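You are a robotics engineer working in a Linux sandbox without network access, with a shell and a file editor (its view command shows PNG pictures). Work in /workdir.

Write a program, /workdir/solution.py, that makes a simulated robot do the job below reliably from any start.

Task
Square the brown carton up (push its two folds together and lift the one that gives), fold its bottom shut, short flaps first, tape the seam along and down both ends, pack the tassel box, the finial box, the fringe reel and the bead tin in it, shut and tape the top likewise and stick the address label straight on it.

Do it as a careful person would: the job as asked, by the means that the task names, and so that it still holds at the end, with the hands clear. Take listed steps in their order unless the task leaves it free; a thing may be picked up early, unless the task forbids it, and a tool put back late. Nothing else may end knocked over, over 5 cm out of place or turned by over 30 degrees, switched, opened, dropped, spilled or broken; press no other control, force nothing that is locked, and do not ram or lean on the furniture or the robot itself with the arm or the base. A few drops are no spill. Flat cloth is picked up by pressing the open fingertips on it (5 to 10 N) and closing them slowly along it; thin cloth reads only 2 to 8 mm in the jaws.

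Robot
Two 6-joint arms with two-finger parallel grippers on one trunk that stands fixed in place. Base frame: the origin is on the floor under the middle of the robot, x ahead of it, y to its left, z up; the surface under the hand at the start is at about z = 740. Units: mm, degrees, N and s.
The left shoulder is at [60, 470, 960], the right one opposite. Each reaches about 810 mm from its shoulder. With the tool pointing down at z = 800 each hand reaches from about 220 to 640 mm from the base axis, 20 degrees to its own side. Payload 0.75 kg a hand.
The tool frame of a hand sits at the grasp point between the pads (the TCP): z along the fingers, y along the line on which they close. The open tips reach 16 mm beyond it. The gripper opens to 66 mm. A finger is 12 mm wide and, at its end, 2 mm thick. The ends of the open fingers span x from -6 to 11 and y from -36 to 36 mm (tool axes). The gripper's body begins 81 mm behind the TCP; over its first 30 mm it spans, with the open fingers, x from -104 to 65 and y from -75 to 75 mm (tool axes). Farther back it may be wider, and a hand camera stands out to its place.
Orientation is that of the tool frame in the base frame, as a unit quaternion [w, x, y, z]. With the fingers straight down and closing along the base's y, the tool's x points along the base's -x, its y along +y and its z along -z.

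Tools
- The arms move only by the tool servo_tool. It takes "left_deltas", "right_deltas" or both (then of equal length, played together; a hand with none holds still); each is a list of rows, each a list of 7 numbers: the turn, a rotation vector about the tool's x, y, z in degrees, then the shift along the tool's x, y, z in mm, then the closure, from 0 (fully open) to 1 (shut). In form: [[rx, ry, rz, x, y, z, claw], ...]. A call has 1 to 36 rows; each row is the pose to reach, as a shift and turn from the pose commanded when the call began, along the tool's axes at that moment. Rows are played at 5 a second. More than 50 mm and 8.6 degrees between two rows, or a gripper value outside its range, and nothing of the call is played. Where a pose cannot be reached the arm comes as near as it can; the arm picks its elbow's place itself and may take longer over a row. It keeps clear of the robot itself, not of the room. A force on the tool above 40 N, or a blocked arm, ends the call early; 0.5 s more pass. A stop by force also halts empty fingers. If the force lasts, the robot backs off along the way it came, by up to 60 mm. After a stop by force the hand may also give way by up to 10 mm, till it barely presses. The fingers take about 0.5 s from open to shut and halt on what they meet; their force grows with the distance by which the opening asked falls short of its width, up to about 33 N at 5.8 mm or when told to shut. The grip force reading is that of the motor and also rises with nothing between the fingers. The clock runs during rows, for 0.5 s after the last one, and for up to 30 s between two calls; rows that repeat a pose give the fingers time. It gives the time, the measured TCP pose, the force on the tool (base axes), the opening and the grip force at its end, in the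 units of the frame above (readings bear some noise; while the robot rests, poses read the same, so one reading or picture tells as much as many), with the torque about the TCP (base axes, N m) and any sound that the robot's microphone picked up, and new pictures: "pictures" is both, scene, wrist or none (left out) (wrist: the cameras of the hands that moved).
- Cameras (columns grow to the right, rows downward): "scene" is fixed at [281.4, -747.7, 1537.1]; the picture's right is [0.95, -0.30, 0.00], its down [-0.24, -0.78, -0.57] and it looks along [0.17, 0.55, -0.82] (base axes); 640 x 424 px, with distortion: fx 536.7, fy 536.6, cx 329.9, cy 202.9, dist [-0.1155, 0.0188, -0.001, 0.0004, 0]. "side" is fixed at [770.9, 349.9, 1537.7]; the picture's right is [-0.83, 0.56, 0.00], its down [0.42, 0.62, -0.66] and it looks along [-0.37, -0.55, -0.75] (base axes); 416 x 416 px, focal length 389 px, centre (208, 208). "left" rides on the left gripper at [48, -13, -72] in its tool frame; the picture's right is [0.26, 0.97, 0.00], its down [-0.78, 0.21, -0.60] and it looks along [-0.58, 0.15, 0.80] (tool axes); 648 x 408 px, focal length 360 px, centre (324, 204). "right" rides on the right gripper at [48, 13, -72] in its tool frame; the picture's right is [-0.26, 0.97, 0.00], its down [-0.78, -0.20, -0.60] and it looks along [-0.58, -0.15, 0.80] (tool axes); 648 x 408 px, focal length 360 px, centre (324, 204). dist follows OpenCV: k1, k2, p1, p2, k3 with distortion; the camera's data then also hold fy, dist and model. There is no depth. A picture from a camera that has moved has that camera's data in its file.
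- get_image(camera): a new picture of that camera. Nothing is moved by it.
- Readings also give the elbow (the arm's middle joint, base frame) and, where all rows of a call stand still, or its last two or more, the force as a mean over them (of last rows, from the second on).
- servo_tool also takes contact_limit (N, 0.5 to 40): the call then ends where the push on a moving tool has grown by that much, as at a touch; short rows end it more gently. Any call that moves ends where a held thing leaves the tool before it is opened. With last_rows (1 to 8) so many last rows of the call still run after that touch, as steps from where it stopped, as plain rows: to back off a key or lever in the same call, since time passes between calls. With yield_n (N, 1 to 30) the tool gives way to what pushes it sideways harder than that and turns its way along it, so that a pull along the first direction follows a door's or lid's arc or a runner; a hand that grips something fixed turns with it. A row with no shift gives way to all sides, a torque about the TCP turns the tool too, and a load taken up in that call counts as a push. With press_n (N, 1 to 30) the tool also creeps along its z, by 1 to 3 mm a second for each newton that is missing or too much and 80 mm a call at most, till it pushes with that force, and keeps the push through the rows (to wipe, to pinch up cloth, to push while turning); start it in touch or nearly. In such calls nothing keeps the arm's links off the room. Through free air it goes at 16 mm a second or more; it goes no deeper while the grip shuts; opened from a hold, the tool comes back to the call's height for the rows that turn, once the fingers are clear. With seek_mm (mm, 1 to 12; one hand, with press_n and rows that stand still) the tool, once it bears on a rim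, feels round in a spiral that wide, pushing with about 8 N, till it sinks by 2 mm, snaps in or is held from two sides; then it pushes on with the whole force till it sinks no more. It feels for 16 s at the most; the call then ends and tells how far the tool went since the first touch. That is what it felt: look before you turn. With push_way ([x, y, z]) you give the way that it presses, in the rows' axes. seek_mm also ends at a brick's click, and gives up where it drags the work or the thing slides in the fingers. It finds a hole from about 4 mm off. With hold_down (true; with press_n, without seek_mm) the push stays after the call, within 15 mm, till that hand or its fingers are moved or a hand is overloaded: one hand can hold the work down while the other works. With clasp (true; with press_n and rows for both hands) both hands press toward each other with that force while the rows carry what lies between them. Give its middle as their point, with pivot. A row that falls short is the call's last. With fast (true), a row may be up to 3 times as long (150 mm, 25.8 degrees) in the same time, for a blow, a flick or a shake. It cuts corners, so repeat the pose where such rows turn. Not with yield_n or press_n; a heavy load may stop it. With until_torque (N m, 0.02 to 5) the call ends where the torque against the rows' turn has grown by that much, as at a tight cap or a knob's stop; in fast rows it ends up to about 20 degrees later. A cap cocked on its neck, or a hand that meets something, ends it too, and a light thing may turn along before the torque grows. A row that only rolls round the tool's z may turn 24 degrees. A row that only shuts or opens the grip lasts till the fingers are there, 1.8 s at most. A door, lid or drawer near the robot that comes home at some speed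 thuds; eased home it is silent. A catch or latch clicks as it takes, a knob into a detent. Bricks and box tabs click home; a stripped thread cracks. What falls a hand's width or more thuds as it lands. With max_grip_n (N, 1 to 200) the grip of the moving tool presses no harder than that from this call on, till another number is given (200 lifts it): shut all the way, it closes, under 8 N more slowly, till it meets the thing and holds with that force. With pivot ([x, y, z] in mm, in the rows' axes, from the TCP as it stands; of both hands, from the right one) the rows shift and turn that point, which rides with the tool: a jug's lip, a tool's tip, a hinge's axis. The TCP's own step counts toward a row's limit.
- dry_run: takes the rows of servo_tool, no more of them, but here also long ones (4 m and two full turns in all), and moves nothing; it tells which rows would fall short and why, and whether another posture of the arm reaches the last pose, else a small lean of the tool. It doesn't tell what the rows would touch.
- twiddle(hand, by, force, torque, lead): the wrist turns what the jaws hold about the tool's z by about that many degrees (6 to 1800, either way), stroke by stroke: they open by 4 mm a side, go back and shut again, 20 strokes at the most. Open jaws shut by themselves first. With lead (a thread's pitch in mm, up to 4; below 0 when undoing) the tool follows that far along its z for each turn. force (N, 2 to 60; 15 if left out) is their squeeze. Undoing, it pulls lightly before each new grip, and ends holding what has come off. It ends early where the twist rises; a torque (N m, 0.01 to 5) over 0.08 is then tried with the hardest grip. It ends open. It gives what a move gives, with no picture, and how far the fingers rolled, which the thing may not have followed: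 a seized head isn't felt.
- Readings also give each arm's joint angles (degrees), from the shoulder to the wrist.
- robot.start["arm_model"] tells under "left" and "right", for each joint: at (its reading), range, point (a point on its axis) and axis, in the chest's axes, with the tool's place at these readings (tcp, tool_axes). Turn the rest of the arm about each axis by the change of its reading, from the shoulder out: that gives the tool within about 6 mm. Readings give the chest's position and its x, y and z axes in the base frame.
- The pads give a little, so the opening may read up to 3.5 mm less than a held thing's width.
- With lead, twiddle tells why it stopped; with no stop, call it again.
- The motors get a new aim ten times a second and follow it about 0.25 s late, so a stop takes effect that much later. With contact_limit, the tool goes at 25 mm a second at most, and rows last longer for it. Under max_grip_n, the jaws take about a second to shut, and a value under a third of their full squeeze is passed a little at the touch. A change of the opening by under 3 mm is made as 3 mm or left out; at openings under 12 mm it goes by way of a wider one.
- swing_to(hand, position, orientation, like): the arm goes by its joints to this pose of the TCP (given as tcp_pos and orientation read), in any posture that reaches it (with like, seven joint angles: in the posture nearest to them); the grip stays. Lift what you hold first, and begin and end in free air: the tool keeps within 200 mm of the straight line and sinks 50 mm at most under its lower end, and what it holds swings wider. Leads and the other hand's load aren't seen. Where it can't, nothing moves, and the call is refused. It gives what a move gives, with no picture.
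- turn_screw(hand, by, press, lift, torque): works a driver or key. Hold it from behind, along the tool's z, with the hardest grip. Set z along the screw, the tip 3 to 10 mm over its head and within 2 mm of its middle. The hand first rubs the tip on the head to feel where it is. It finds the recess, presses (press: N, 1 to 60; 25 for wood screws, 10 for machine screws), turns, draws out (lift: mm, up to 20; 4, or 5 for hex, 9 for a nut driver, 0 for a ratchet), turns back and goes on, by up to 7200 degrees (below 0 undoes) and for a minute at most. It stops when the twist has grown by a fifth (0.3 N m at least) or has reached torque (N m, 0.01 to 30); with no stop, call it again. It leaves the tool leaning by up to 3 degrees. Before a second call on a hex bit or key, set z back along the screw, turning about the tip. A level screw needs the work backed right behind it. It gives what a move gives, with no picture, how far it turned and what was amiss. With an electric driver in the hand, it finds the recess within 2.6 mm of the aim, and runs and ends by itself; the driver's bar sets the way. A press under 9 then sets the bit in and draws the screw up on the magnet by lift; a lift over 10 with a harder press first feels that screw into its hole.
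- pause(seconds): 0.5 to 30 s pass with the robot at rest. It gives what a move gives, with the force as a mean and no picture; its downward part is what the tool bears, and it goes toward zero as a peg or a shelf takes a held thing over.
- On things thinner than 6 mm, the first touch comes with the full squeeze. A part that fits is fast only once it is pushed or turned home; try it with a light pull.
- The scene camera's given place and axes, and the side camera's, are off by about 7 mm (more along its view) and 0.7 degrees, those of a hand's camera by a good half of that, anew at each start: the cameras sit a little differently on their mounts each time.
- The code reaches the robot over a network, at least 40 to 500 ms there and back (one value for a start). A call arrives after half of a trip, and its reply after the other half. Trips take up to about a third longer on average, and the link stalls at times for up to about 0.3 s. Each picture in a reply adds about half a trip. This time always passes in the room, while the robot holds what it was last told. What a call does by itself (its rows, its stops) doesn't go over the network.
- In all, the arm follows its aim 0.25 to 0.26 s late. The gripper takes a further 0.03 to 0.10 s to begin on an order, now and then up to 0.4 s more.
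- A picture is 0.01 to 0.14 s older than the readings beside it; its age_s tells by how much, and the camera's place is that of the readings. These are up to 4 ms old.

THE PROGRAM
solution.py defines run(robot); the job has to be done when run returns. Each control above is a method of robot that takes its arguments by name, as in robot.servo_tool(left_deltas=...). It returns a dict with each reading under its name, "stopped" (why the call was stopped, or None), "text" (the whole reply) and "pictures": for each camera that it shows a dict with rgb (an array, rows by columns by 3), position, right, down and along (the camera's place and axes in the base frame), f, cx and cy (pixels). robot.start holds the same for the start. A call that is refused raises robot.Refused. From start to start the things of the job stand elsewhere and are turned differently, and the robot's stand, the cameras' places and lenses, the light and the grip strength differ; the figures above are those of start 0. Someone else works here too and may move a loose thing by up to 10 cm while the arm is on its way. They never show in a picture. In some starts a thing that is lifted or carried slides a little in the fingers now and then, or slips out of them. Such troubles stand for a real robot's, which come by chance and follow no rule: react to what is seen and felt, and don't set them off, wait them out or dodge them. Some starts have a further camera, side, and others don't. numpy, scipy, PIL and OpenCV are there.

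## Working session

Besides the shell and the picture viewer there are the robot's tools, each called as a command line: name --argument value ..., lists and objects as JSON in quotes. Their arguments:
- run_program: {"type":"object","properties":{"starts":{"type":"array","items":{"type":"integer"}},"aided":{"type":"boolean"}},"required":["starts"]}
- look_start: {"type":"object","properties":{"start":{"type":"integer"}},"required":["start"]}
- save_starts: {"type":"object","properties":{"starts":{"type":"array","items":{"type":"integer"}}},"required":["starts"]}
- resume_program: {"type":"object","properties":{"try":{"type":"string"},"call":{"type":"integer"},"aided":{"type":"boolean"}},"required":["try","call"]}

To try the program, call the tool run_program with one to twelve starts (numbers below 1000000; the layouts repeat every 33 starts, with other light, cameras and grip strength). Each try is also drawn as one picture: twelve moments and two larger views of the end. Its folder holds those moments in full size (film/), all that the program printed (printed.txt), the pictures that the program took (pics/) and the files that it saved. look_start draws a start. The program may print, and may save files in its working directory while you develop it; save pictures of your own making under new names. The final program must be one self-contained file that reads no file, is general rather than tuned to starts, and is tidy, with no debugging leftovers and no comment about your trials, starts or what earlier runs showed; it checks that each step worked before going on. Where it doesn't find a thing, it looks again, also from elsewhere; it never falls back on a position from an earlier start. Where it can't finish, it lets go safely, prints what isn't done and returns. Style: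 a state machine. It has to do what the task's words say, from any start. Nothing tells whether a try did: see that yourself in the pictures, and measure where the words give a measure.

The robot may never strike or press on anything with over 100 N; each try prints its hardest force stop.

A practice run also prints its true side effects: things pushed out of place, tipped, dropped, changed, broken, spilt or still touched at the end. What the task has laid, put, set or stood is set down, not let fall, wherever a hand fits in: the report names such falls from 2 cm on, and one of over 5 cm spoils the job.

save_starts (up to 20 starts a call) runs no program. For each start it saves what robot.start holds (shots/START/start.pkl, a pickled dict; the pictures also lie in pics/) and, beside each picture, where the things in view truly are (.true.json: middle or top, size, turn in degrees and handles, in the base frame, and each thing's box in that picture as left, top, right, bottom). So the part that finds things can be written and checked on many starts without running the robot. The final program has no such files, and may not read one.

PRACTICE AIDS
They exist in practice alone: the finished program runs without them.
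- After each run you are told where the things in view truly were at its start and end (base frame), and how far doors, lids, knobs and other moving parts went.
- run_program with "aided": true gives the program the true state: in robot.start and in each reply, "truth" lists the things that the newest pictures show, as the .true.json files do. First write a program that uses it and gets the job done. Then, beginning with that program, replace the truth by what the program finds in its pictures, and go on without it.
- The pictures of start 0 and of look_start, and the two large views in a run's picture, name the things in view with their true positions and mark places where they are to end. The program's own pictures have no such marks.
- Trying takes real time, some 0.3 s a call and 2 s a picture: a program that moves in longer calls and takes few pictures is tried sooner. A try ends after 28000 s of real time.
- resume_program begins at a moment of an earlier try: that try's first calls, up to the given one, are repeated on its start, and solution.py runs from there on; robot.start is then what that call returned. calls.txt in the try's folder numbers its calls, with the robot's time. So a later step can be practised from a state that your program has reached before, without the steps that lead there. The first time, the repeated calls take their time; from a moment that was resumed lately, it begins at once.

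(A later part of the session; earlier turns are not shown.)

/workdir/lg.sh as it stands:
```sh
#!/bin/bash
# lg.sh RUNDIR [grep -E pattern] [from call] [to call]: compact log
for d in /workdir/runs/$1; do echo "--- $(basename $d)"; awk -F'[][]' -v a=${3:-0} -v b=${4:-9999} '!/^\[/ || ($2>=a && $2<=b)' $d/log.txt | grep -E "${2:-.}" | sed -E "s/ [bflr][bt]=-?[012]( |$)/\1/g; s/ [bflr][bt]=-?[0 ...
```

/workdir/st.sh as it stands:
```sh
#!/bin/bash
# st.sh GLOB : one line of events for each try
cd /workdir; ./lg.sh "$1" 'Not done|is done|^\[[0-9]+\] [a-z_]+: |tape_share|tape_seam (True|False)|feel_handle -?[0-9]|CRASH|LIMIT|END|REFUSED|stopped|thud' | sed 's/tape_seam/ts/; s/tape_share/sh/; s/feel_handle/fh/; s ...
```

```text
truly, at the start (base frame, mm): brown carton middle [435.0, -215.0, 742.0], turned -90.0 degrees; tassel box middle [320.0, -10.0, 755.0], turned -2.0 degrees; brown carton inside top [390.0, -215.0, 828.0], turned -90.0 degrees; finial box middle [403.0, 46.0, 757.0], turned 93.0 degrees; fringe reel middle [416.0, -36.0, 759.0], turned -8.0 degrees; bead tin middle [416.0, 168.0, 757.0], turned 120.0 degrees; address label middle [540.0, 30.0, 815.0], turned -90.0 degrees; brown carton back wall middle [435.0, -385.0, 752.0], turned to 178.0 degrees (shut 90.0, open 0.0); brown carton back bottom flap middle [341.0, -385.0, 752.0], turned to 0.0 degrees (shut 90.0, open 0.0); brown carton right bottom flap middle [345.0, -420.0, 745.0], turned to -0.0 degrees (shut 90.0, open 0.0); brown carton right wall middle [435.0, -420.0, 745.0], turned to 2.0 degrees (shut 90.0, open 0.0); label feeder middle [566.0, 30.0, 777.0], turned -90.0 degrees; brown carton back top flap middle [529.0, -385.0, 752.0], turned to 0.0 degrees (shut 90.0, open 0.0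); brown carton right top flap middle [525.0, -420.0, 745.0], turned to -0.0 degrees (shut 90.0, open 0.0); brown carton front bottom flap middle [341.0, -215.0, 742.0], turned to 0.0 degrees (shut 90.0, open 0.0); brown carton left bottom flap middle [345.0, -180.0, 749.0], turned to 0.0 degrees (shut 90.0, open 0.0)
truly, at the end (base frame, mm): brown carton middle [451.0, -101.0, 792.0], turned -45.0 degrees; tassel box middle [417.0, -136.0, 762.0], turned -47.0 degrees; brown carton inside top [390.0, -163.0, 748.0], turned -45.0 degrees; finial box middle [360.0, -188.0, 764.0], turned 134.0 degrees; fringe reel middle [423.0, -133.0, 796.0], turned 4.0 degrees; bead tin middle [362.0, -188.0, 799.0], turned 120.0 degrees; address label middle [411.0, -125.0, 845.0], turned -134.0 degrees; brown carton right top flap middle [444.0, -216.0, 839.0], turned to 90.0 degrees (shut 90.0, open 0.0); brown carton back top flap middle [355.0, -190.0, 843.0], turned to 90.3 degrees (shut 90.0, open 0.0); red tape gun middle [459.0, -636.0, 769.0], turned 4.0 degrees; brown carton back wall middle [325.0, -221.0, 792.0], turned to 88.4 degrees (shut 90.0, open 0.0); brown carton right wall middle [474.0, -247.0, 792.0], turned to 91.6 degrees (shut 90.0, open 0.0); brown carton front top flap middle [420.0, -132.0, 843.0], turned to 90.3 degrees (shut 90.0, open 0.0); brown carton left top flap middle [331.0, -106.0, 838.0], turned to 92.0 degrees (shut 90.0, open 0.0)
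truly, parts that move: brown carton back wall turns from 90 (shut) to 0 (open) degrees: 178 at the start, 45 to 178 on the way, 88.4 at the end; brown carton back bottom flap turns from 90 (shut) to 0 (open) degrees: 0 at the start, 0 to 90.3 on the way, 90 at the end; brown carton right bottom flap turns from 90 (shut) to 0 (open) degrees: -0 at the start, -0 to 159.2 on the way, 89.7 at the end; brown carton right wall turns from 90 (shut) to 0 (open) degrees: 2 at the start, 2 to 135 on the way, 91.6 at the end; brown carton back top flap turns from 90 (shut) to 0 (open) degrees: 0 at the start, -4 to 90.4 on the way, 90.3 at the end; brown carton right top flap turns from 90 (shut) to 0 (open) degrees: -0 at the start, -0 to 158.4 on the way, 90 at the end; brown carton front bottom flap turns from 90 (shut) to 0 (open) degrees: 0 at the start, 0 to 90.3 on the way, 90 at the end; brown carton left bottom flap turns from 90 (shut) to 0 (open) degrees: 0 at the start, 0 to 167.4 on the way, 89.7 at the end

start 133: the program ran to its end; ended at 940 s after 374 calls; force stops 0; side effects: none; picture: runs/087_start133/film.png
truly, at the start (base frame, mm): brown carton middle [485.0, -115.0, 742.0], turned -90.0 degrees; tassel box middle [329.0, 63.0, 755.0], turned 105.0 degrees; brown carton inside top [440.0, -115.0, 828.0], turned -90.0 degrees; finial box middle [423.0, 146.0, 757.0], turned -171.0 degrees; fringe reel middle [537.0, 74.0, 759.0], turned 151.0 degrees; bead tin middle [382.0, 258.0, 757.0], turned -120.0 degrees; address label middle [531.0, 193.0, 815.0], turned -78.0 degrees; brown carton left bottom flap middle [395.0, -80.0, 749.0], turned to 0.0 degrees (shut 90.0, open 0.0); brown carton front bottom flap middle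 [391.0, -115.0, 742.0], turned to 0.0 degrees (shut 90.0, open 0.0); brown carton left wall middle [485.0, -80.0, 749.0], turned to 2.0 degrees (shut 90.0, open 0.0); brown carton back bottom flap middle [391.0, -285.0, 752.0], turned to 0.0 degrees (shut 90.0, open 0.0); brown carton back wall middle [485.0, -285.0, 752.0], turned to 178.0 degrees (shut 90.0, open 0.0); brown carton left top flap middle [575.0, -80.0, 749.0], turned to 0.0 degrees (shut 90.0, open 0.0); brown carton front top flap middle [579.0, -115.0, 742.0], turned to 0.0 degrees (shut 90.0, open 0.0); brown carton back top flap middle [579.0, -285.0, 752.0], turned to 0.0 degrees (shut 90.0, open 0.0); label feeder middle [556.0, 198.0, 777.0], turned -78.0 degrees
truly, at the end (base frame, mm): brown carton middle [449.0, -95.0, 792.0], turned -42.0 degrees; tassel box middle [415.0, -131.0, 762.0], turned 135.0 degrees; brown carton inside top [391.0, -160.0, 748.0], turned -42.0 degrees; finial box middle [364.0, -186.0, 763.0], turned 138.0 degrees; fringe reel middle [415.0, -120.0, 796.0], turned 90.0 degrees; bead tin middle [360.0, -184.0, 797.0], turned -105.0 degrees; address label middle [407.0, -120.0, 845.0], turned -132.0 degrees; brown carton right top flap middle [448.0, -209.0, 839.0], turned to 90.0 degrees (shut 90.0, open 0.0); brown carton back top flap middle [358.0, -189.0, 843.0], turned to 90.3 degrees (shut 90.0, open 0.0); label feeder middle [556.0, 198.0, 777.0], turned -78.0 degrees; brown carton back wall middle [329.0, -221.0, 792.0], turned to 88.3 degrees (shut 90.0, open 0.0); brown carton right wall middle [480.0, -239.0, 792.0], turned to 91.7 degrees (shut 90.0, open 0.0); red tape gun middle [569.0, -476.0, 769.0], turned 3.0 degrees; brown carton front top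 flap middle [420.0, -127.0, 843.0], turned to 90.3 degrees (shut 90.0, open 0.0); brown carton left top flap middle [329.0, -106.0, 837.0], turned to 92.3 degrees (shut 90.0, open 0.0)
truly, parts that move: brown carton left bottom flap turns from 90 (shut) to 0 (open) degrees: 0 at the start, 0 to 167.3 on the way, 89.7 at the end; brown carton front bottom flap turns from 90 (shut) to 0 (open) degrees: 0 at the start, 0 to 90.3 on the way, 90 at the end; brown carton left wall turns from 90 (shut) to 0 (open) degrees: 2 at the start, 2 to 135 on the way, 91.7 at the end; brown carton back bottom flap turns from 90 (shut) to 0 (open) degrees: 0 at the start, 0 to 90.3 on the way, 90 at the end; brown carton back wall turns from 90 (shut) to 0 (open) degrees: 178 at the start, 45 to 178 on the way, 88.3 at the end; brown carton left top flap turns from 90 (shut) to 0 (open) degrees: 0 at the start, 0 to 167.8 on the way, 92.3 at the end; brown carton front top flap turns from 90 (shut) to 0 (open) degrees: 0 at the start, 0 to 90.3 on the way, 90.3 at the end; brown carton back top flap turns from 90 (shut) to 0 (open) degrees: 0 at the start, -4 to 90.3 on the way, 90.3 at the end

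start 134: the program ran to its end; ended at 967 s after 356 calls; force stops 0; side effects: none; picture: runs/087_start134/film.png
truly, at the start (base frame, mm): brown carton middle [504.0, -187.0, 742.0], turned -100.0 degrees; tassel box middle [284.0, 7.0, 755.0], turned 96.0 degrees; brown carton inside top [460.0, -179.0, 828.0], turned -100.0 degrees; finial box middle [383.0, 15.0, 757.0], turned -130.0 degrees; fringe reel middle [376.0, 285.0, 759.0], turned -137.0 degrees; bead tin middle [343.0, 122.0, 757.0], turned 140.0 degrees; address label middle [510.0, 84.0, 815.0], turned -111.0 degrees; brown carton back bottom flap middle [382.0, -338.0, 752.0], turned to 0.0 degrees (shut 90.0, open 0.0); brown carton back wall middle [475.0, -354.0, 752.0], turned to 178.0 degrees (shut 90.0, open 0.0); brown carton right bottom flap middle [380.0, -373.0, 745.0], turned to -0.0 degrees (shut 90.0, open 0.0); brown carton right wall middle [469.0, -389.0, 745.0], turned to 2.0 degrees (shut 90.0, open 0.0); brown carton front bottom flap middle [412.0, -170.0, 742.0], turned to 0.0 degrees (shut 90.0, open 0.0); brown carton left bottom flap middle [422.0, -137.0, 749.0], turned to 0.0 degrees (shut 90.0, open 0.0); brown carton back top flap middle [567.0, -370.0, 752.0], turned to 0.0 degrees (shut 90.0, open 0.0); brown carton left wall middle [510.0, -152.0, 749.0], turned to 2.0 degrees (shut 90.0, open 0.0); label feeder middle [534.0, 74.0, 777.0], turned -111.0 degrees
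truly, at the end (base frame, mm): brown carton middle [453.0, -94.0, 792.0], turned -42.0 degrees; tassel box middle [418.0, -130.0, 762.0], turned 137.0 degrees; brown carton inside top [394.0, -158.0, 748.0], turned -42.0 degrees; finial box middle [367.0, -185.0, 763.0], turned 138.0 degrees; fringe reel middle [423.0, -120.0, 796.0], turned -117.0 degrees; bead tin middle [365.0, -183.0, 797.0], turned 145.0 degrees; address label middle [412.0, -119.0, 845.0], turned -132.0 degrees; brown carton right top flap middle [451.0, -208.0, 839.0], turned to 90.0 degrees (shut 90.0, open 0.0); brown carton back top flap middle [361.0, -186.0, 843.0], turned to 90.2 degrees (shut 90.0, open 0.0); brown carton back wall middle [332.0, -218.0, 792.0], turned to 88.3 degrees (shut 90.0, open 0.0); red tape gun middle [504.0, -570.0, 769.0], turned -21.0 degrees; brown carton right wall middle [482.0, -239.0, 792.0], turned to 91.7 degrees (shut 90.0, open 0.0); brown carton front top flap middle [424.0, -126.0, 843.0], turned to 90.3 degrees (shut 90.0, open 0.0); brown carton left top flap middle [333.0, -104.0, 838.0], turned to 92.0 degrees (shut 90.0, open 0.0); label feeder middle [534.0, 74.0, 777.0], turned -111.0 degrees; brown carton back bottom flap middle [361.0, -186.0, 742.0], turned to 90.0 degrees (shut 90.0, open 0.0)
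truly, parts that move: brown carton back bottom flap turns from 90 (shut) to 0 (open) degrees: 0 at the start, 0 to 90.3 on the way, 90 at the end; brown carton back wall turns from 90 (shut) to 0 (open) degrees: 178 at the start, 45 to 178 on the way, 88.3 at the end; brown carton right bottom flap turns from 90 (shut) to 0 (open) degrees: -0 at the start, -0 to 159.4 on the way, 89.7 at the end; brown carton right wall turns from 90 (shut) to 0 (open) degrees: 2 at the start, 2 to 135 on the way, 91.7 at the end; brown carton front bottom flap turns from 90 (shut) to 0 (open) degrees: 0 at the start, 0 to 90.3 on the way, 90 at the end; brown carton left bottom flap turns from 90 (shut) to 0 (open) degrees: 0 at the start, 0 to 167.5 on the way, 89.7 at the end; brown carton back top flap turns from 90 (shut) to 0 (open) degrees: 0 at the start, -2.9 to 90.3 on the way, 90.2 at the end; brown carton left wall turns from 90 (shut) to 0 (open) degrees: 2 at the start, 2 to 135 on the way, 91.7 at the end

start 135: the program ran to its end; ended at 825 s after 362 calls; force stops 0; side effects: none; picture: runs/087_start135/film.png
truly, at the start (base frame, mm): brown carton middle [386.0, -198.0, 742.0], turned -74.0 degrees; tassel box middle [387.0, 140.0, 755.0], turned 95.0 degrees; brown carton inside top [343.0, -211.0, 828.0], turned -74.0 degrees; finial box middle [305.0, 8.0, 757.0], turned -101.0 degrees; fringe reel middle [281.0, 139.0, 759.0], turned 21.0 degrees; bead tin middle [426.0, 30.0, 757.0], turned 106.0 degrees; address label middle [524.0, 100.0, 815.0], turned -82.0 degrees; brown carton back bottom flap middle [344.0, -388.0, 752.0], turned to 0.0 degrees (shut 90.0, open 0.0); brown carton back wall middle [434.0, -361.0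, 752.0], turned to 178.0 degrees (shut 90.0, open 0.0); brown carton front bottom flap middle [296.0, -225.0, 742.0], turned to 0.0 degrees (shut 90.0, open 0.0); brown carton left bottom flap middle [290.0, -190.0, 749.0], turned to 0.0 degrees (shut 90.0, open 0.0); brown carton left wall middle [376.0, -164.0, 749.0], turned to 2.0 degrees (shut 90.0, open 0.0); brown carton right bottom flap middle [357.0, -420.0, 745.0], turned to -0.0 degrees (shut 90.0, open 0.0); brown carton right wall middle [444.0, -395.0, 745.0], turned to 2.0 degrees (shut 90.0, open 0.0); brown carton back top flap middle [524.0, -335.0, 752.0], turned to 0.0 degrees (shut 90.0, open 0.0); brown carton front top flap middle [476.0, -172.0, 742.0], turned to 0.0 degrees (shut 90.0, open 0.0)
truly, at the end (base frame, mm): brown carton middle [457.0, -101.0, 792.0], turned -45.0 degrees; tassel box middle [426.0, -134.0, 762.0], turned 133.0 degrees; brown carton inside top [396.0, -162.0, 748.0], turned -45.0 degrees; finial box middle [370.0, -188.0, 763.0], turned -44.0 degrees; fringe reel middle [430.0, -130.0, 796.0], turned 63.0 degrees; bead tin middle [366.0, -188.0, 797.0], turned 93.0 degrees; address label middle [416.0, -123.0, 845.0], turned -135.0 degrees; brown carton right top flap middle [451.0, -216.0, 839.0], turned to 90.0 degrees (shut 90.0, open 0.0); brown carton back top flap middle [362.0, -190.0, 843.0], turned to 90.3 degrees (shut 90.0, open 0.0); brown carton back wall middle [331.0, -221.0, 792.0], turned to 88.8 degrees (shut 90.0, open 0.0); brown carton right wall middle [480.0, -247.0, 792.0], turned to 91.2 degrees (shut 90.0, open 0.0); red tape gun middle [494.0, -640.0, 769.0], turned -3.0 degrees; brown carton front top flap middle [426.0, -131.0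, 843.0], turned to 90.3 degrees (shut 90.0, open 0.0); label feeder middle [550.0, 103.0, 777.0], turned -82.0 degrees; brown carton left top flap middle [338.0, -106.0, 838.0], turned to 91.1 degrees (shut 90.0, open 0.0); brown carton back bottom flap middle [362.0, -190.0, 742.0], turned to 90.0 degrees (shut 90.0, open 0.0)
truly, parts that move: brown carton back bottom flap turns from 90 (shut) to 0 (open) degrees: 0 at the start, 0 to 90.3 on the way, 90 at the end; brown carton back wall turns from 90 (shut) to 0 (open) degrees: 178 at the start, 45 to 178 on the way, 88.8 at the end; brown carton front bottom flap turns from 90 (shut) to 0 (open) degrees: 0 at the start, 0 to 90.3 on the way, 90 at the end; brown carton left bottom flap turns from 90 (shut) to 0 (open) degrees: 0 at the start, 0 to 167.9 on the way, 89.7 at the end; brown carton left wall turns from 90 (shut) to 0 (open) degrees: 2 at the start, 2 to 135 on the way, 91.2 at the end; brown carton right bottom flap turns from 90 (shut) to 0 (open) degrees: -0 at the start, -0 to 159.3 on the way, 89.7 at the end; brown carton right wall turns from 90 (shut) to 0 (open) degrees: 2 at the start, 2 to 135 on the way, 91.2 at the end; brown carton back top flap turns from 90 (shut) to 0 (open) degrees: 0 at the start, -3.7 to 90.3 on the way, 90.3 at the end

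start 136: the program ran to its end; ended at 1015 s after 368 calls; force stops 0; side effects: none; picture: runs/087_start136/film.png
truly, at the start (base frame, mm): brown carton middle [484.0, -269.0, 742.0], turned -79.0 degrees; tassel box middle [321.0, -124.0, 755.0], turned -1.0 degrees; brown carton inside top [440.0, -277.0, 828.0], turned -79.0 degrees; finial box middle [307.0, 62.0, 757.0], turned 97.0 degrees; fringe reel middle [505.0, 170.0, 759.0], turned -1.0 degrees; bead tin middle [411.0, 60.0, 757.0], turned 74.0 degrees; address label middle [515.0, 11.0, 815.0], turned -87.0 degrees; label feeder middle [541.0, 13.0, 777.0], turned -87.0 degrees; brown carton back bottom flap middle [422.0, -453.0, 752.0], turned to 0.0 degrees (shut 90.0, open 0.0); brown carton front bottom flap middle [391.0, -286.0, 742.0], turned to 0.0 degrees (shut 90.0, open 0.0); brown carton left bottom flap middle [389.0, -251.0, 749.0], turned to 0.0 degrees (shut 90.0, open 0.0); brown carton right bottom flap middle [433.0, -487.0, 745.0], turned to -0.0 degrees (shut 90.0, open 0.0); brown carton back wall middle [515.0, -436.0, 752.0], turned to 178.0 degrees (shut 90.0, open 0.0); brown carton left wall middle [477.0, -235.0, 749.0], turned to 2.0 degrees (shut 90.0, open 0.0); brown carton right wall middle [521.0, -471.0, 745.0], turned to 2.0 degrees (shut 90.0, open 0.0); brown carton back top flap middle [607.0, -419.0, 752.0], turned to 0.0 degrees (shut 90.0, open 0.0)
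truly, at the end (base frame, mm): brown carton middle [455.0, -95.0, 792.0], turned -44.0 degrees; tassel box middle [419.0, -132.0, 762.0], turned 136.0 degrees; brown carton inside top [395.0, -157.0, 748.0], turned -44.0 degrees; finial box middle [367.0, -184.0, 763.0], turned 137.0 degrees; bead tin middle [362.0, -181.0, 797.0], turned 30.0 degrees; address label middle [418.0, -116.0, 845.0], turned -135.0 degrees; brown carton right top flap middle [450.0, -209.0, 839.0], turned to 90.0 degrees (shut 90.0, open 0.0); brown carton back top flap middle [360.0, -184.0, 843.0], turned to 90.3 degrees (shut 90.0, open 0.0); brown carton back wall middle [330.0, -215.0, 792.0], turned to 88.2 degrees (shut 90.0, open 0.0); brown carton right wall middle [480.0, -240.0, 792.0], turned to 91.8 degrees (shut 90.0, open 0.0); brown carton front top flap middle [425.0, -126.0, 843.0], turned to 90.3 degrees (shut 90.0, open 0.0); red tape gun middle [531.0, -674.0, 769.0], turned 24.0 degrees; brown carton left top flap middle [335.0, -101.0, 837.0], turned to 92.3 degrees (shut 90.0, open 0.0); pale spindle middle [460.0, 754.0, 791.0], turned -90.0 degrees; brown carton back bottom flap middle [360.0, -184.0, 742.0], turned to 90.0 degrees (shut 90.0, open 0.0)
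truly, parts that move: brown carton back bottom flap turns from 90 (shut) to 0 (open) degrees: 0 at the start, 0 to 90.3 on the way, 90 at the end; brown carton front bottom flap turns from 90 (shut) to 0 (open) degrees: 0 at the start, 0 to 90.3 on the way, 90 at the end; brown carton left bottom flap turns from 90 (shut) to 0 (open) degrees: 0 at the start, 0 to 167.1 on the way, 89.7 at the end; brown carton right bottom flap turns from 90 (shut) to 0 (open) degrees: -0 at the start, -0 to 159 on the way, 89.7 at the end; brown carton back wall turns from 90 (shut) to 0 (open) degrees: 178 at the start, 45 to 178 on the way, 88.2 at the end; brown carton left wall turns from 90 (shut) to 0 (open) degrees: 2 at the start, 2 to 135 on the way, 91.8 at the end; brown carton right wall turns from 90 (shut) to 0 (open) degrees: 2 at the start, 2 to 135 on the way, 91.8 at the end; brown carton back top flap turns from 90 (shut) to 0 (open) degrees: 0 at the start, -3.9 to 90.3 on the way, 90.3 at the end

start 137: the program ran to its end; ended at 226 s after 99 calls; force stops 0; side effects: none; picture: runs/087_start137/film.png
truly, at the start (base frame, mm): brown carton middle [485.0, -165.0, 742.0], turned -90.0 degrees; tassel box middle [337.0, 8.0, 755.0], turned 41.0 degrees; brown carton inside top [440.0, -165.0, 828.0], turned -90.0 degrees; finial box middle [376.0, 153.0, 757.0], turned -154.0 degrees; fringe reel middle [458.0, 59.0, 759.0], turned 89.0 degrees; bead tin middle [528.0, 212.0, 757.0], turned 35.0 degrees; address label middle [590.0, 80.0, 815.0], turned -90.0 degrees; brown carton left bottom flap middle [395.0, -130.0, 749.0], turned to 0.0 degrees (shut 90.0, open 0.0); brown carton front bottom flap middle [391.0, -165.0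, 742.0], turned to 0.0 degrees (shut 90.0, open 0.0); brown carton left wall middle [485.0, -130.0, 749.0], turned to 2.0 degrees (shut 90.0, open 0.0); brown carton back bottom flap middle [391.0, -335.0, 752.0], turned to 0.0 degrees (shut 90.0, open 0.0); label feeder middle [616.0, 80.0, 777.0], turned -90.0 degrees; brown carton right bottom flap middle [395.0, -370.0, 745.0], turned to -0.0 degrees (shut 90.0, open 0.0); brown carton left top flap middle [575.0, -130.0, 749.0], turned to 0.0 degrees (shut 90.0, open 0.0); brown carton back wall middle [485.0, -335.0, 752.0], turned to 178.0 degrees (shut 90.0, open 0.0); brown carton front top flap middle [579.0, -165.0, 742.0], turned to 0.0 degrees (shut 90.0, open 0.0)
truly, at the end (base frame, mm): brown carton middle [485.0, -165.0, 742.0], turned -90.0 degrees; tassel box middle [337.0, 8.0, 755.0], turned 41.0 degrees; brown carton inside top [440.0, -165.0, 828.0], turned -90.0 degrees; finial box middle [376.0, 153.0, 757.0], turned -154.0 degrees; fringe reel middle [458.0, 59.0, 759.0], turned 89.0 degrees; bead tin middle [528.0, 212.0, 757.0], turned 35.0 degrees; address label middle [590.0, 80.0, 815.0], turned -90.0 degrees; brown carton back bottom flap middle [391.0, -335.0, 752.0], turned to 0.0 degrees (shut 90.0, open 0.0); brown carton right bottom flap middle [395.0, -370.0, 745.0], turned to -0.0 degrees (shut 90.0, open 0.0); brown carton back wall middle [485.0, -335.0, 752.0], turned to 178.0 degrees (shut 90.0, open 0.0); brown carton right wall middle [485.0, -370.0, 745.0], turned to 2.0 degrees (shut 90.0, open 0.0); brown carton front bottom flap middle [391.0, -165.0, 742.0], turned to 0.0 degrees (shut 90.0, open 0.0); brown carton back top flap middle [579.0, -335.0, 752.0],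 turned to 0.0 degrees (shut 90.0, open 0.0); brown carton right top flap middle [575.0, -370.0, 745.0], turned to -0.0 degrees (shut 90.0, open 0.0); brown carton left bottom flap middle [395.0, -130.0, 749.0], turned to 0.0 degrees (shut 90.0, open 0.0); red tape gun middle [509.0, -583.0, 769.0], turned 5.0 degrees
truly, parts that move: brown carton left bottom flap turns from 90 (shut) to 0 (open) degrees: 0 at the start, 0 to 0 on the way, 0 at the end; brown carton front bottom flap turns from 90 (shut) to 0 (open) degrees: 0 at the start, 0 to 0 on the way, 0 at the end; brown carton left wall turns from 90 (shut) to 0 (open) degrees: 2 at the start, 2 to 2 on the way, 2 at the end; brown carton back bottom flap turns from 90 (shut) to 0 (open) degrees: 0 at the start, 0 to 0 on the way, 0 at the end; brown carton right bottom flap turns from 90 (shut) to 0 (open) degrees: -0 at the start, -0 to -0 on the way, -0 at the end; brown carton left top flap turns from 90 (shut) to 0 (open) degrees: 0 at the start, 0 to 0 on the way, 0 at the end; brown carton back wall turns from 90 (shut) to 0 (open) degrees: 178 at the start, 178 to 178 on the way, 178 at the end; brown carton front top flap turns from 90 (shut) to 0 (open) degrees: 0 at the start, 0 to 0 on the way, 0 at the end
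```

```bash
cd /workdir; ./st.sh '087_*' 900 | cut -c1-900; echo; cut -c1-220 runs/087_start137/log.txt | head -60
```

```text
087_start118;116 fh 5.25;136 ts False;149 sh 0.89;166 fh 5.18;186 ts False;199 sh 0.89;217 fh 5.07;237 ts True;250 sh 1.0;266 sh 1.0;266 sh 0.10;365 fh 4.84;385 ts True;397 sh 1.0;421 The job is done.;427 END t=1172;
087_start127;127 fh -1.00;147 ts True;160 sh 1.0;176 sh 1.0;281 fh -1.56;301 ts True;313 sh 1.0;337 The job is done.;343 END t=850;
087_start128;155 fh -0.37;175 ts True;188 sh 1.0;204 sh 1.0;204 sh 0.13;310 fh -0.55;330 ts True;343 sh 1.0;367 The job is done.;373 END t=902;
087_start129;124 fh -2.64;144 ts True;156 sh 1.0;172 sh 1.0;172 sh 0.10;226 ! stow stopped in row 1 left hand: the held thing left the tool; ;226 pack: the left hand has lost what it held;295 fh -2.77;299 ! take_gun stopped in row 7 right hand: the held thing left the tool; ;299 tape: the right hand has lost what it held;330 fh -2.81;334 put_gun_back: no free way for the right hand;339 put_gun_back: no free way for the right hand;344 put_gun_back: no free way for the right hand;349 put_gun_back: no free way for the right hand;354 put_gun_back: no free way for the right hand;359 put_gun_back: no free way for the right hand;364 Not done: the job from the step put_gun_back at the cartons top on cannot put the tape gun back.;376 END t=798;
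087_start130;145 fh -2.80;165 ts True;178 sh 1.0;194 sh 1.0;194 sh 0.27;297 fh -3.01;317 ts True;329 sh 1.0;353 The job is done.;359 END t=900;
087_start131;137 fh -0.29;157 ts True;169 sh 1.0;185 sh 1.0;185 sh 0.10;290 fh -0.45;294 ! take_gun stopped in row 9 right hand: the held thing left the tool; ;294 tape: the right hand has lost what it held;317 fh -0.47;369 fh -0.85;389 ts True;401 sh 1.0;425 The job is done.;431 END t=1140;
087_start132;139 fh -0.66;159 ts True;172 sh 1.0;188 sh 1.0;188 sh 0.17;290 fh -0.59;310 ts True;322 sh 1.0;346 The job is done.;352 END t=923;
087_start133;149 fh -2.96;169 ts True;182 sh 1.0;198 sh 1.0;198 sh 0.17;226 ! stow stopped in row 1 left hand: the held thing left the tool; ;226 pack: the left hand has lost what it held;316 fh -3.33;336 ts True;348 sh 1.0;368 The job is done.;374 END t=940;
087_start134;144 fh -2.48;164 ts True;176 sh 1.0;192 sh 1.0;192 sh 0.20;294 fh -2.46;314 ts True;326 sh 1.0;350 The job is done.;356 END t=967;
087_start135;59 make_room: the finial box is not between the fingers;148 fh -0.70;168 ts True;181 sh 1.0;197 sh 1.0;197 sh 0.0;197 sh 0.06;300 fh -0.92;320 ts True;332 sh 1.0;356 The job is done.;362 END t=825;
087_start136;151 fh -3.04;171 ts True;183 sh 1.0;199 sh 1.0;199 sh 0.13;306 fh -3.70;326 ts True;338 sh 1.0;362 The job is done.;368 END t=1015;
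087_start137;41 survey: the tape gun is nowhere to be seen;87 survey: the tape gun is nowhere to be seen;92 Not done: the job from the step survey at the cartons bottom on cannot make out the things on the table.;99 END t=226;

[0] == survey bottom t=0
[23]    calibrated cpu67 {'carton': None, 'label': None, 'tassel box': None, 'fringe reel': None, 'finial box': None, 'bead tin': None}
[25]    see tape gun NOT FOUND off None cpu0.6 
[27]    see tape gun NOT FOUND off None cpu0.7 
[29]    see tape gun NOT FOUND off None cpu0.6 
[31]    see tape gun NOT FOUND off None cpu0.7 
[33]    see tape gun NOT FOUND off None cpu0.7 
[35]    see tape gun NOT FOUND off None cpu0.7 
[37]    see tape gun NOT FOUND off None cpu0.6 
[39]    see tape gun NOT FOUND off None cpu0.7 
[41]    see tape gun NOT FOUND off None cpu0.8 
[41] survey: the tape gun is nowhere to be seen
[46] == survey bottom t=103
[69]    calibrated cpu56 {'carton': None, 'label': None, 'tassel box': None, 'fringe reel': None, 'finial box': None, 'bead tin': None}
[71]    see tape gun NOT FOUND off None cpu0.7 
[73]    see tape gun NOT FOUND off None cpu0.7 
[75]    see tape gun NOT FOUND off None cpu0.7 
[77]    see tape gun NOT FOUND off None cpu0.7 
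[79]    see tape gun NOT FOUND off None cpu0.7 
[81]    see tape gun NOT FOUND off None cpu0.7 
[83]    see tape gun NOT FOUND off None cpu0.7 
[85]    see tape gun NOT FOUND off None cpu0.7 
[87]    see tape gun NOT FOUND off None cpu0.7 
[87] survey: the tape gun is nowhere to be seen
[92] == survey bottom t=210
[92] Not done: the job from the step 'survey' at the carton's bottom on (cannot make out the things on the table).
[99] END t=226 ? None
```

```bash
cd /workdir && tail -42 runs/087_start129/log.txt | cut -c1-200
```

```text
[237]    see bead tin [426.8 287.9  -0. ] off None cpu0.1 
[239]    see bead tin [426.7 287.8  -0. ] off None cpu0.0 
[247] == pack top t=568
[247] == fold_short top t=568
[250]    see carton [361.6 -68.6 122.5  92.2   1.8   0.1  -0.    0.2] off None cpu0.1 ? None
[254]     fold_short_flaps True
[257]    see carton [360.9 -68.3 122.9  92.3   0.7  90.3   0.4  90.4] off None cpu0.1 ? None
[257] == fold_long top t=590
[266]    see carton [ 381.5 -151.5  130.5   92.2    1.4   90.2    1.1   90.3] off None cpu0.1 ? None
[276] == tape top t=638
[282]    see carton [ 385.1 -158.   133.    91.3   89.    90.    90.1   87.9] off None cpu0.2 ? None
[282]     is_shut True
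[282]    see carton [ 385.1 -157.9  133.    91.2   89.2   90.    90.    88. ] off None cpu0.1 ? None
[285]    see tape gun [ 447.5 -531.9  -18. ] off None cpu0.0 
[295]     feel_handle -2.774716491521076
[299]    ! ['take_gun'] ['stopped in row 7 (right hand): the held thing left the tool; the commanded pose is now the measured one']
[299] tape: the right hand has lost what it held
[304] == tape top t=684
[304] == put_gun_back top t=684
[308]    see tape gun NOT FOUND off None cpu0.8 
[310]    see tape gun NOT FOUND off None cpu0.8 
[312]    see tape gun NOT FOUND off None cpu0.8 
[314]    see tape gun NOT FOUND off None cpu0.8 
[316]    see tape gun [ 415.7 -551.3    3. ] off None cpu0.9 
[320]    see tape gun [ 417.9 -553.1    2.7] off None cpu0.0 
[330]     feel_handle -2.815858637851875
[334] put_gun_back: no free way for the right hand
[339] == put_gun_back top t=745
[339] put_gun_back: no free way for the right hand
[344] == put_gun_back top t=750
[344] put_gun_back: no free way for the right hand
[349] == put_gun_back top t=755
[349] put_gun_back: no free way for the right hand
[354] == put_gun_back top t=760
[354] put_gun_back: no free way for the right hand
[359] == put_gun_back top t=765
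[359] put_gun_back: no free way for the right hand
[364] == put_gun_back top t=771
[364] Not done: the job from the step 'put_gun_back' at the carton's top on (cannot put the tape gun back).
[365]    ! [] ["right hand out of reach, approached as far as the arm can: row 2 (row 2: the arm would meet the robot's body; short by 11.0 mm and 0.0 degrees)"]
[370]    ! ['return_gun'] ['the right upper arm leant on something, up to 22 N']
[376] END t=798 ? None
```

```bash
cd /workdir && cat dev/ck.py; cat dev/off.py; cat src/39_scene.py src/38_survey.py; python3 pic.py 087_start137 25 27 29 31 33 35
```

```text
# loads sources + dev wrapper; load_ck(run,n) -> job,name,n,truth,when
import glob,os,sys
os.chdir('/tmp')
exec(''.join(open(f).read()+'\n' for f in sorted(glob.glob('/workdir/src/[1-8]*.py'))+['/workdir/dev/dev.py']))
os.chdir('/workdir'); print=builtins.print; SPY=None
def load_ck(run,n): return Unpk(open(f'/workdir/runs/{run}/ck{n}.pkl','rb')).load()
def cks(run): return [(int(l.split()[0]),l.split()[2]) for l in open(f'/workdir/runs/{run}/ck.txt')]
# offline: loads the sources
import glob,pickle,json,sys,time
_src=''.join(open(f).read()+'\n' for f in sorted(glob.glob('/workdir/src/[1-8]*.py')))
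open('/tmp/off_src.py','w').write(_src); exec(compile(_src,'/tmp/off_src.py','exec'))
np.set_printoptions(precision=1,suppress=True,linewidth=220)
def overlay(shot,sightings,scale=1):
    im=np.ascontiguousarray((shot.rgb[:,:,::-1]*255).astype(np.uint8)); im[~shot.free]//=2
    im=cv2.resize(im,None,fx=scale,fy=scale,interpolation=cv2.INTER_CUBIC)
    for s in sightings:
        if s.shot is not shot or not len(s.found): continue
        P=shot.project(s.points(np.vstack(s.thing.parts())))
        for p,q,m in zip(P,s.found,s.misses()):
            a,b=[tuple(np.round(((x+.5)*scale-.5)*4).astype(int).tolist()) for x in(p,q)]
            cv2.line(im,a,b,(0,0,255),1,shift=2); cv2.circle(im,a,4,(0,255,0) if abs(m)<2 else (0,0,255),-1,shift=2)
    return im
def sheet(ims,cols,out='/workdir/v/a.png',scale=1):
    ims=[cv2.resize(i,None,fx=scale,fy=scale,interpolation=cv2.INTER_AREA) for i in ims]
    while len(ims)%cols: ims.append(ims[0]*0)
    cv2.imwrite(out,np.vstack([np.hstack(ims[i:i+cols]) for i in range(0,len(ims),cols)]))
NOBALLS=(np.zeros((0,3)),np.zeros(0))
def survey(s,run=54):
    out,T=pickle.load(open(f'/workdir/runs/{run:03d}_start{s}/survey.pkl','rb')); arms={h:Arm(h) for h in HANDS}; shots=[]
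    for h,q,p,oq,_ in out:
        a=arms[h]; a.read=q; o=arms[HANDS[h=='left']]; shots.append(Shot(a,p,o.balls(oq)))
    return arms,shots,T
STARTS=(18,1,4,6,7,9,20,21)
def calibrated(s):
    arms,shots,T=survey(s); E,V=pickle.load(open('/tmp/cal54.pkl','rb'))[s]
    for h in HANDS: arms[h].errors=E[h].copy()
    return arms,shots,T,V
TN={'label':'address label','carton':'brown carton','tape gun':'red tape gun',**{g:g for g in GOODS}}
def report(th,T):
    o=[]
    for n,t in th.items():
        if TN[n] not in T: continue
        u=T[TN[n]]; dy=wrap(t.values[2]-u['yaw']-{'carton':180,'label':90}.get(n,0),180 if 'box' in n else 360) if t.spread[2]>1 else 0
        o.append(f'{n[:4]} {t.values[0]-u["centre"][0]:.0f} {t.values[1]-u["centre"][1]:.0f} {dy:.1f}')
    return ' | '.join(o)
from PIL import Image
def look_of(k): return LOOKS[k[1]] if k[0]=='LOOKS' else globals()[k[0]](*k[1:])
def records(run):
    out=[]
    with open(f'/workdir/runs/{run}/moves.pkl','rb') as f:
        while True:
            try: out.append(pickle.load(f))
            except EOFError: return out
def load_run(run):
    "shots by call number, and the 'see' records"
    R=records(run); shots={}
    J={tuple(json.load(open(f))['position']):f for f in sorted(glob.glob(f'/workdir/runs/{run}/pics/*.json')) if f.endswith(('left.json','right.json')) and 'true' not in f}
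    K=np.array(list(J)); F=list(J.values())
    class Lazy(dict):
        def __missing__(s,n):
            _,_,h,q,e,p,balls,T=next(r for r in R if r[0]=='shot' and r[1]==n)
            a=Arm(h); a.read=q; a.errors=e.copy(); f=F[np.argmin(np.abs(K-p['position']).sum(1))]
            sh=Shot(a,dict(p,rgb=np.array(Image.open(f[:-4]+'png').convert('RGB'))),balls); sh.truth=T; sh.file=f[:-4]+'png'; s[n]=sh; return sh
    return Lazy(),[r for r in R if r[0]=='see']
def others_of(see):
    o=[]
    for k,v in see[6].values():
        t=Thing(look_of(k),*v[:3]); t.values=v.copy(); o.append(t)
    return o
def wire(im,shot,parts,c=(0,255,255)):
    for part in parts:
        cv2.polylines(im,[cv2.convexHull(np.round(shot.project(part)).astype(np.int32))],True,c,1)
    return im
class Scene:
    """The things as they were last seen; the robot keeps clear of them."""

    def __init__(self, robot):
        self.robot, self.things = robot, {}

    def __getitem__(self, name):
        return self.things[name]

    def note(self, name, thing):
        self.things[name] = thing
        self.robot.things[name] = Solid(thing.place, *map(thing.place.inverse(), thing.parts()))

    def forget(self, name):
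        self.things.pop(name, None)
        self.robot.things.pop(name, None)

    def others(self, name):
        return [thing for other, thing in self.things.items() if other != name]

    def see(self, name, shots, looks=None):
        """Seeks a thing in these pictures, first where it should be; tells whether it is there."""
        expected = self[name].values[:3] if name in self.things else None
        thing = locate(shots, looks or [LOOKS[name]], self.others(name), expected)
        if thing:
            self.note(name, thing)
        return thing is not None

    def search(self, name, looks=None):
        """Looks down on where a thing was last seen, then on one spot after another; gives the pictures."""
        hands = HANDS[::-1] if name == "tape gun" else HANDS
        spots = [(hand, spot) for hand in hands for spot in LOOKOUTS[hand]]
        if name in self.things:
            spots.insert(0, (hands[0], self[name].values[:2]))
        for hand, spot in spots:
            arm = self.robot.arms[hand]
            if not arm.busy:
                shots = look_from(self.robot, **{hand: overview(self.robot, arm, spot)})
                if self.see(name, shots, looks):
                    return shots
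        raise Trouble(f"the {name} is nowhere to be seen")

    def confirm(self, names):
        """Looks whether these things still lie where they were seen, and seeks those that do not."""
        robot, shots = self.robot, []
        for name in names:
            if name in self.things and not any(shot.shows(self[name].place.p) for shot in shots):
                stand_by(robot, robot.right)
                shots += look_from(robot, left=overview(robot, robot.left, self[name].place.p))
            if not (shots and self.see(name, shots)):
                self.search(name)

    def approach(self, name, go_near):
        """Gives a thing's place once a last look shows it where `go_near`, which gives the hand it used, has gone.

        If that look cannot make it out, two looks from afar will do.
        """
        if name not in self.things:
            self.search(name)
        looks = 0
        for _ in range(6):
            before = self[name].place
            sure = self.see(name, [snap(self.robot, go_near(before))]) or looks > 1
            if not sure:
                self.search(name)
            still = before.apart(self[name].place)[0] < 10 and abs(wrap(before.yaw - self[name].place.yaw, 180)) < 10
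            if sure and still:
                return self[name].place
            looks = (looks + 1) * still
        raise Trouble(f"the {name} does not keep still")
# ---------------------------------------------------------------- looking round

SURVEY = (  # for the left and the right camera: its place, the spot on the table that it looks at, its roll
    (((280, 230, 1300), (390, 0), 120), ((450, -510, 1300), (430, -400), -120)),
    (((280, 240, 1260), (370, 180), 90), ((330, -250, 1300), (510, -170), -120)),
    (((400, 20, 1010), (490, -110), 90), ((500, -380, 1180), (390, -110), -120)),
    (((490, 160, 1020), (410, -10), 120), ((390, -370, 1040), (490, -310), -150)),
    (((250, 320, 1000), (470, -100), -150), ((490, -200, 1010), (440, -120), 30)),
    (((350, 50, 1050), (450, 90), -120), ((270, -620, 1010), (400, -180), -120)),
    (((440, 340, 990), (450, -120), 150), ((250, -140, 990), (450, -230), 60)))
LOOKOUTS = {"left": ((330, 290), (540, 230), (340, 60), (540, 20), (400, -130)),
            "right": ((540, -640), (420, -520), (520, -330), (400, -130))}  # spots that are searched from above


def snap(robot, arm):
    other = robot.other(arm)
    return Shot(arm, robot.link.get_image(camera=arm.name)["pictures"][arm.name], other.balls(other.read))


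def look_from(robot, **poses):
    robot.travel(**{name: [Way(pose, OPENING)] for name, pose in poses.items()})
    return [snap(robot, robot.arms[name]) for name in poses]


def stand_by(robot, arm):
    """Takes a hand out of the other one's way, unless it is high up on its own side."""
    _, y, z = arm.aimed.p
    if -arm.side * y < 280 or z < 950:
        robot.travel(**{arm.name: [Way(tip_at((340, -380 * arm.side, 1000), aim(20 * arm.side, 15)), OPENING)]})


def look_round(robot):
    """Pictures from many postures, taken well over whatever stands on the table."""
    robot.things["unseen"] = Solid(Pose(TABLE * UP), block((500, 0, 40), (800, 1800, 90)))
    shots = []
    for pair in SURVEY:
        shots += look_from(robot, **{name: view(robot.arms[name], eye, (*target, TABLE), roll)
                                     for name, (eye, target, roll) in zip(HANDS, pair)})
    del robot.things["unseen"]
    return shots


def best_view(robot, arm, eye, target):
    """Of the hand's poses with the camera at the eye, the one that suits the arm."""
    def worth(pose):
        q = arm.best_track([pose])[0]
        return min(arm.room(q), q[4] - 10, robot.clearance(arm, q) / 2, 20) - np.abs(q - arm.goal).max() / 30

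    return max((view(arm, eye, target, roll) for roll in range(-180, 180, 30)), key=worth)


def overview(robot, arm, spot, height=480):
    """The hand's pose for a look down on a spot (x, y) of the table."""
    target = vec(*spot[:2], TABLE)
    back = (arm.shoulder - target) * (1, 1, 0)
    return best_view(robot, arm, target + unit(back) * max(np.linalg.norm(back) - 430, 60) + height * UP, target)


def carton_view(robot, arm, middle, ahead=-40, aside=360, up=340):
    """The hand's pose for a look at the carton from its own side."""
    return best_view(robot, arm, middle + (ahead, -aside * arm.side, up), middle)


def fit_errors(shots, arms, rolls):
    """Fits the arms' errors from these ones of their forearms' rolls on; gives how well it went, and the carton."""
    for arm, roll in zip(arms, rolls):
        arm.errors[:] = 0
        arm.errors[3] = roll
    spotted = {name: spot(shots[:4], LOOKS[name], count=1)[0]
               for name in ("carton", "label", "tassel box", "fringe reel")}
    things = [thing for name, (score, thing) in spotted.items() if name == "carton" or score > 0.45]
    fit(shots[:4], things, (48, 32), arms)
    for count in range(4, len(shots) + 1, 2):
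        fit(shots[:count], things, (24, 12), arms)
    return agreement(fit(shots, things[:1], (6,), arms, things))[1], things[0]


def calibrate(shots, arms):
    """Finds the errors of the arms' readings: those with which all pictures agree on where the things lie."""
    shares = {}
    for rolls in product((0, 7, -7), repeat=2):
        shares[rolls], carton = fit_errors(shots, arms, rolls)
        if shares[rolls] > 0.85:
            break
    else:
        share, carton = fit_errors(shots, arms, max(shares, key=shares.get))
        if share < 0.6:
            raise Trouble("the pictures do not agree on a flat carton")
    seen = {"carton": carton}
    for name in [name for name in LOOKS if name not in seen]:
        thing = locate([shot for shot in shots if shot.camera().R[2, 2] < -0.75], [LOOKS[name]], list(seen.values()))
        if thing:
            seen[name] = thing
    fit(shots, list(seen.values()), (6, 4, 4), arms)
    return seen
```

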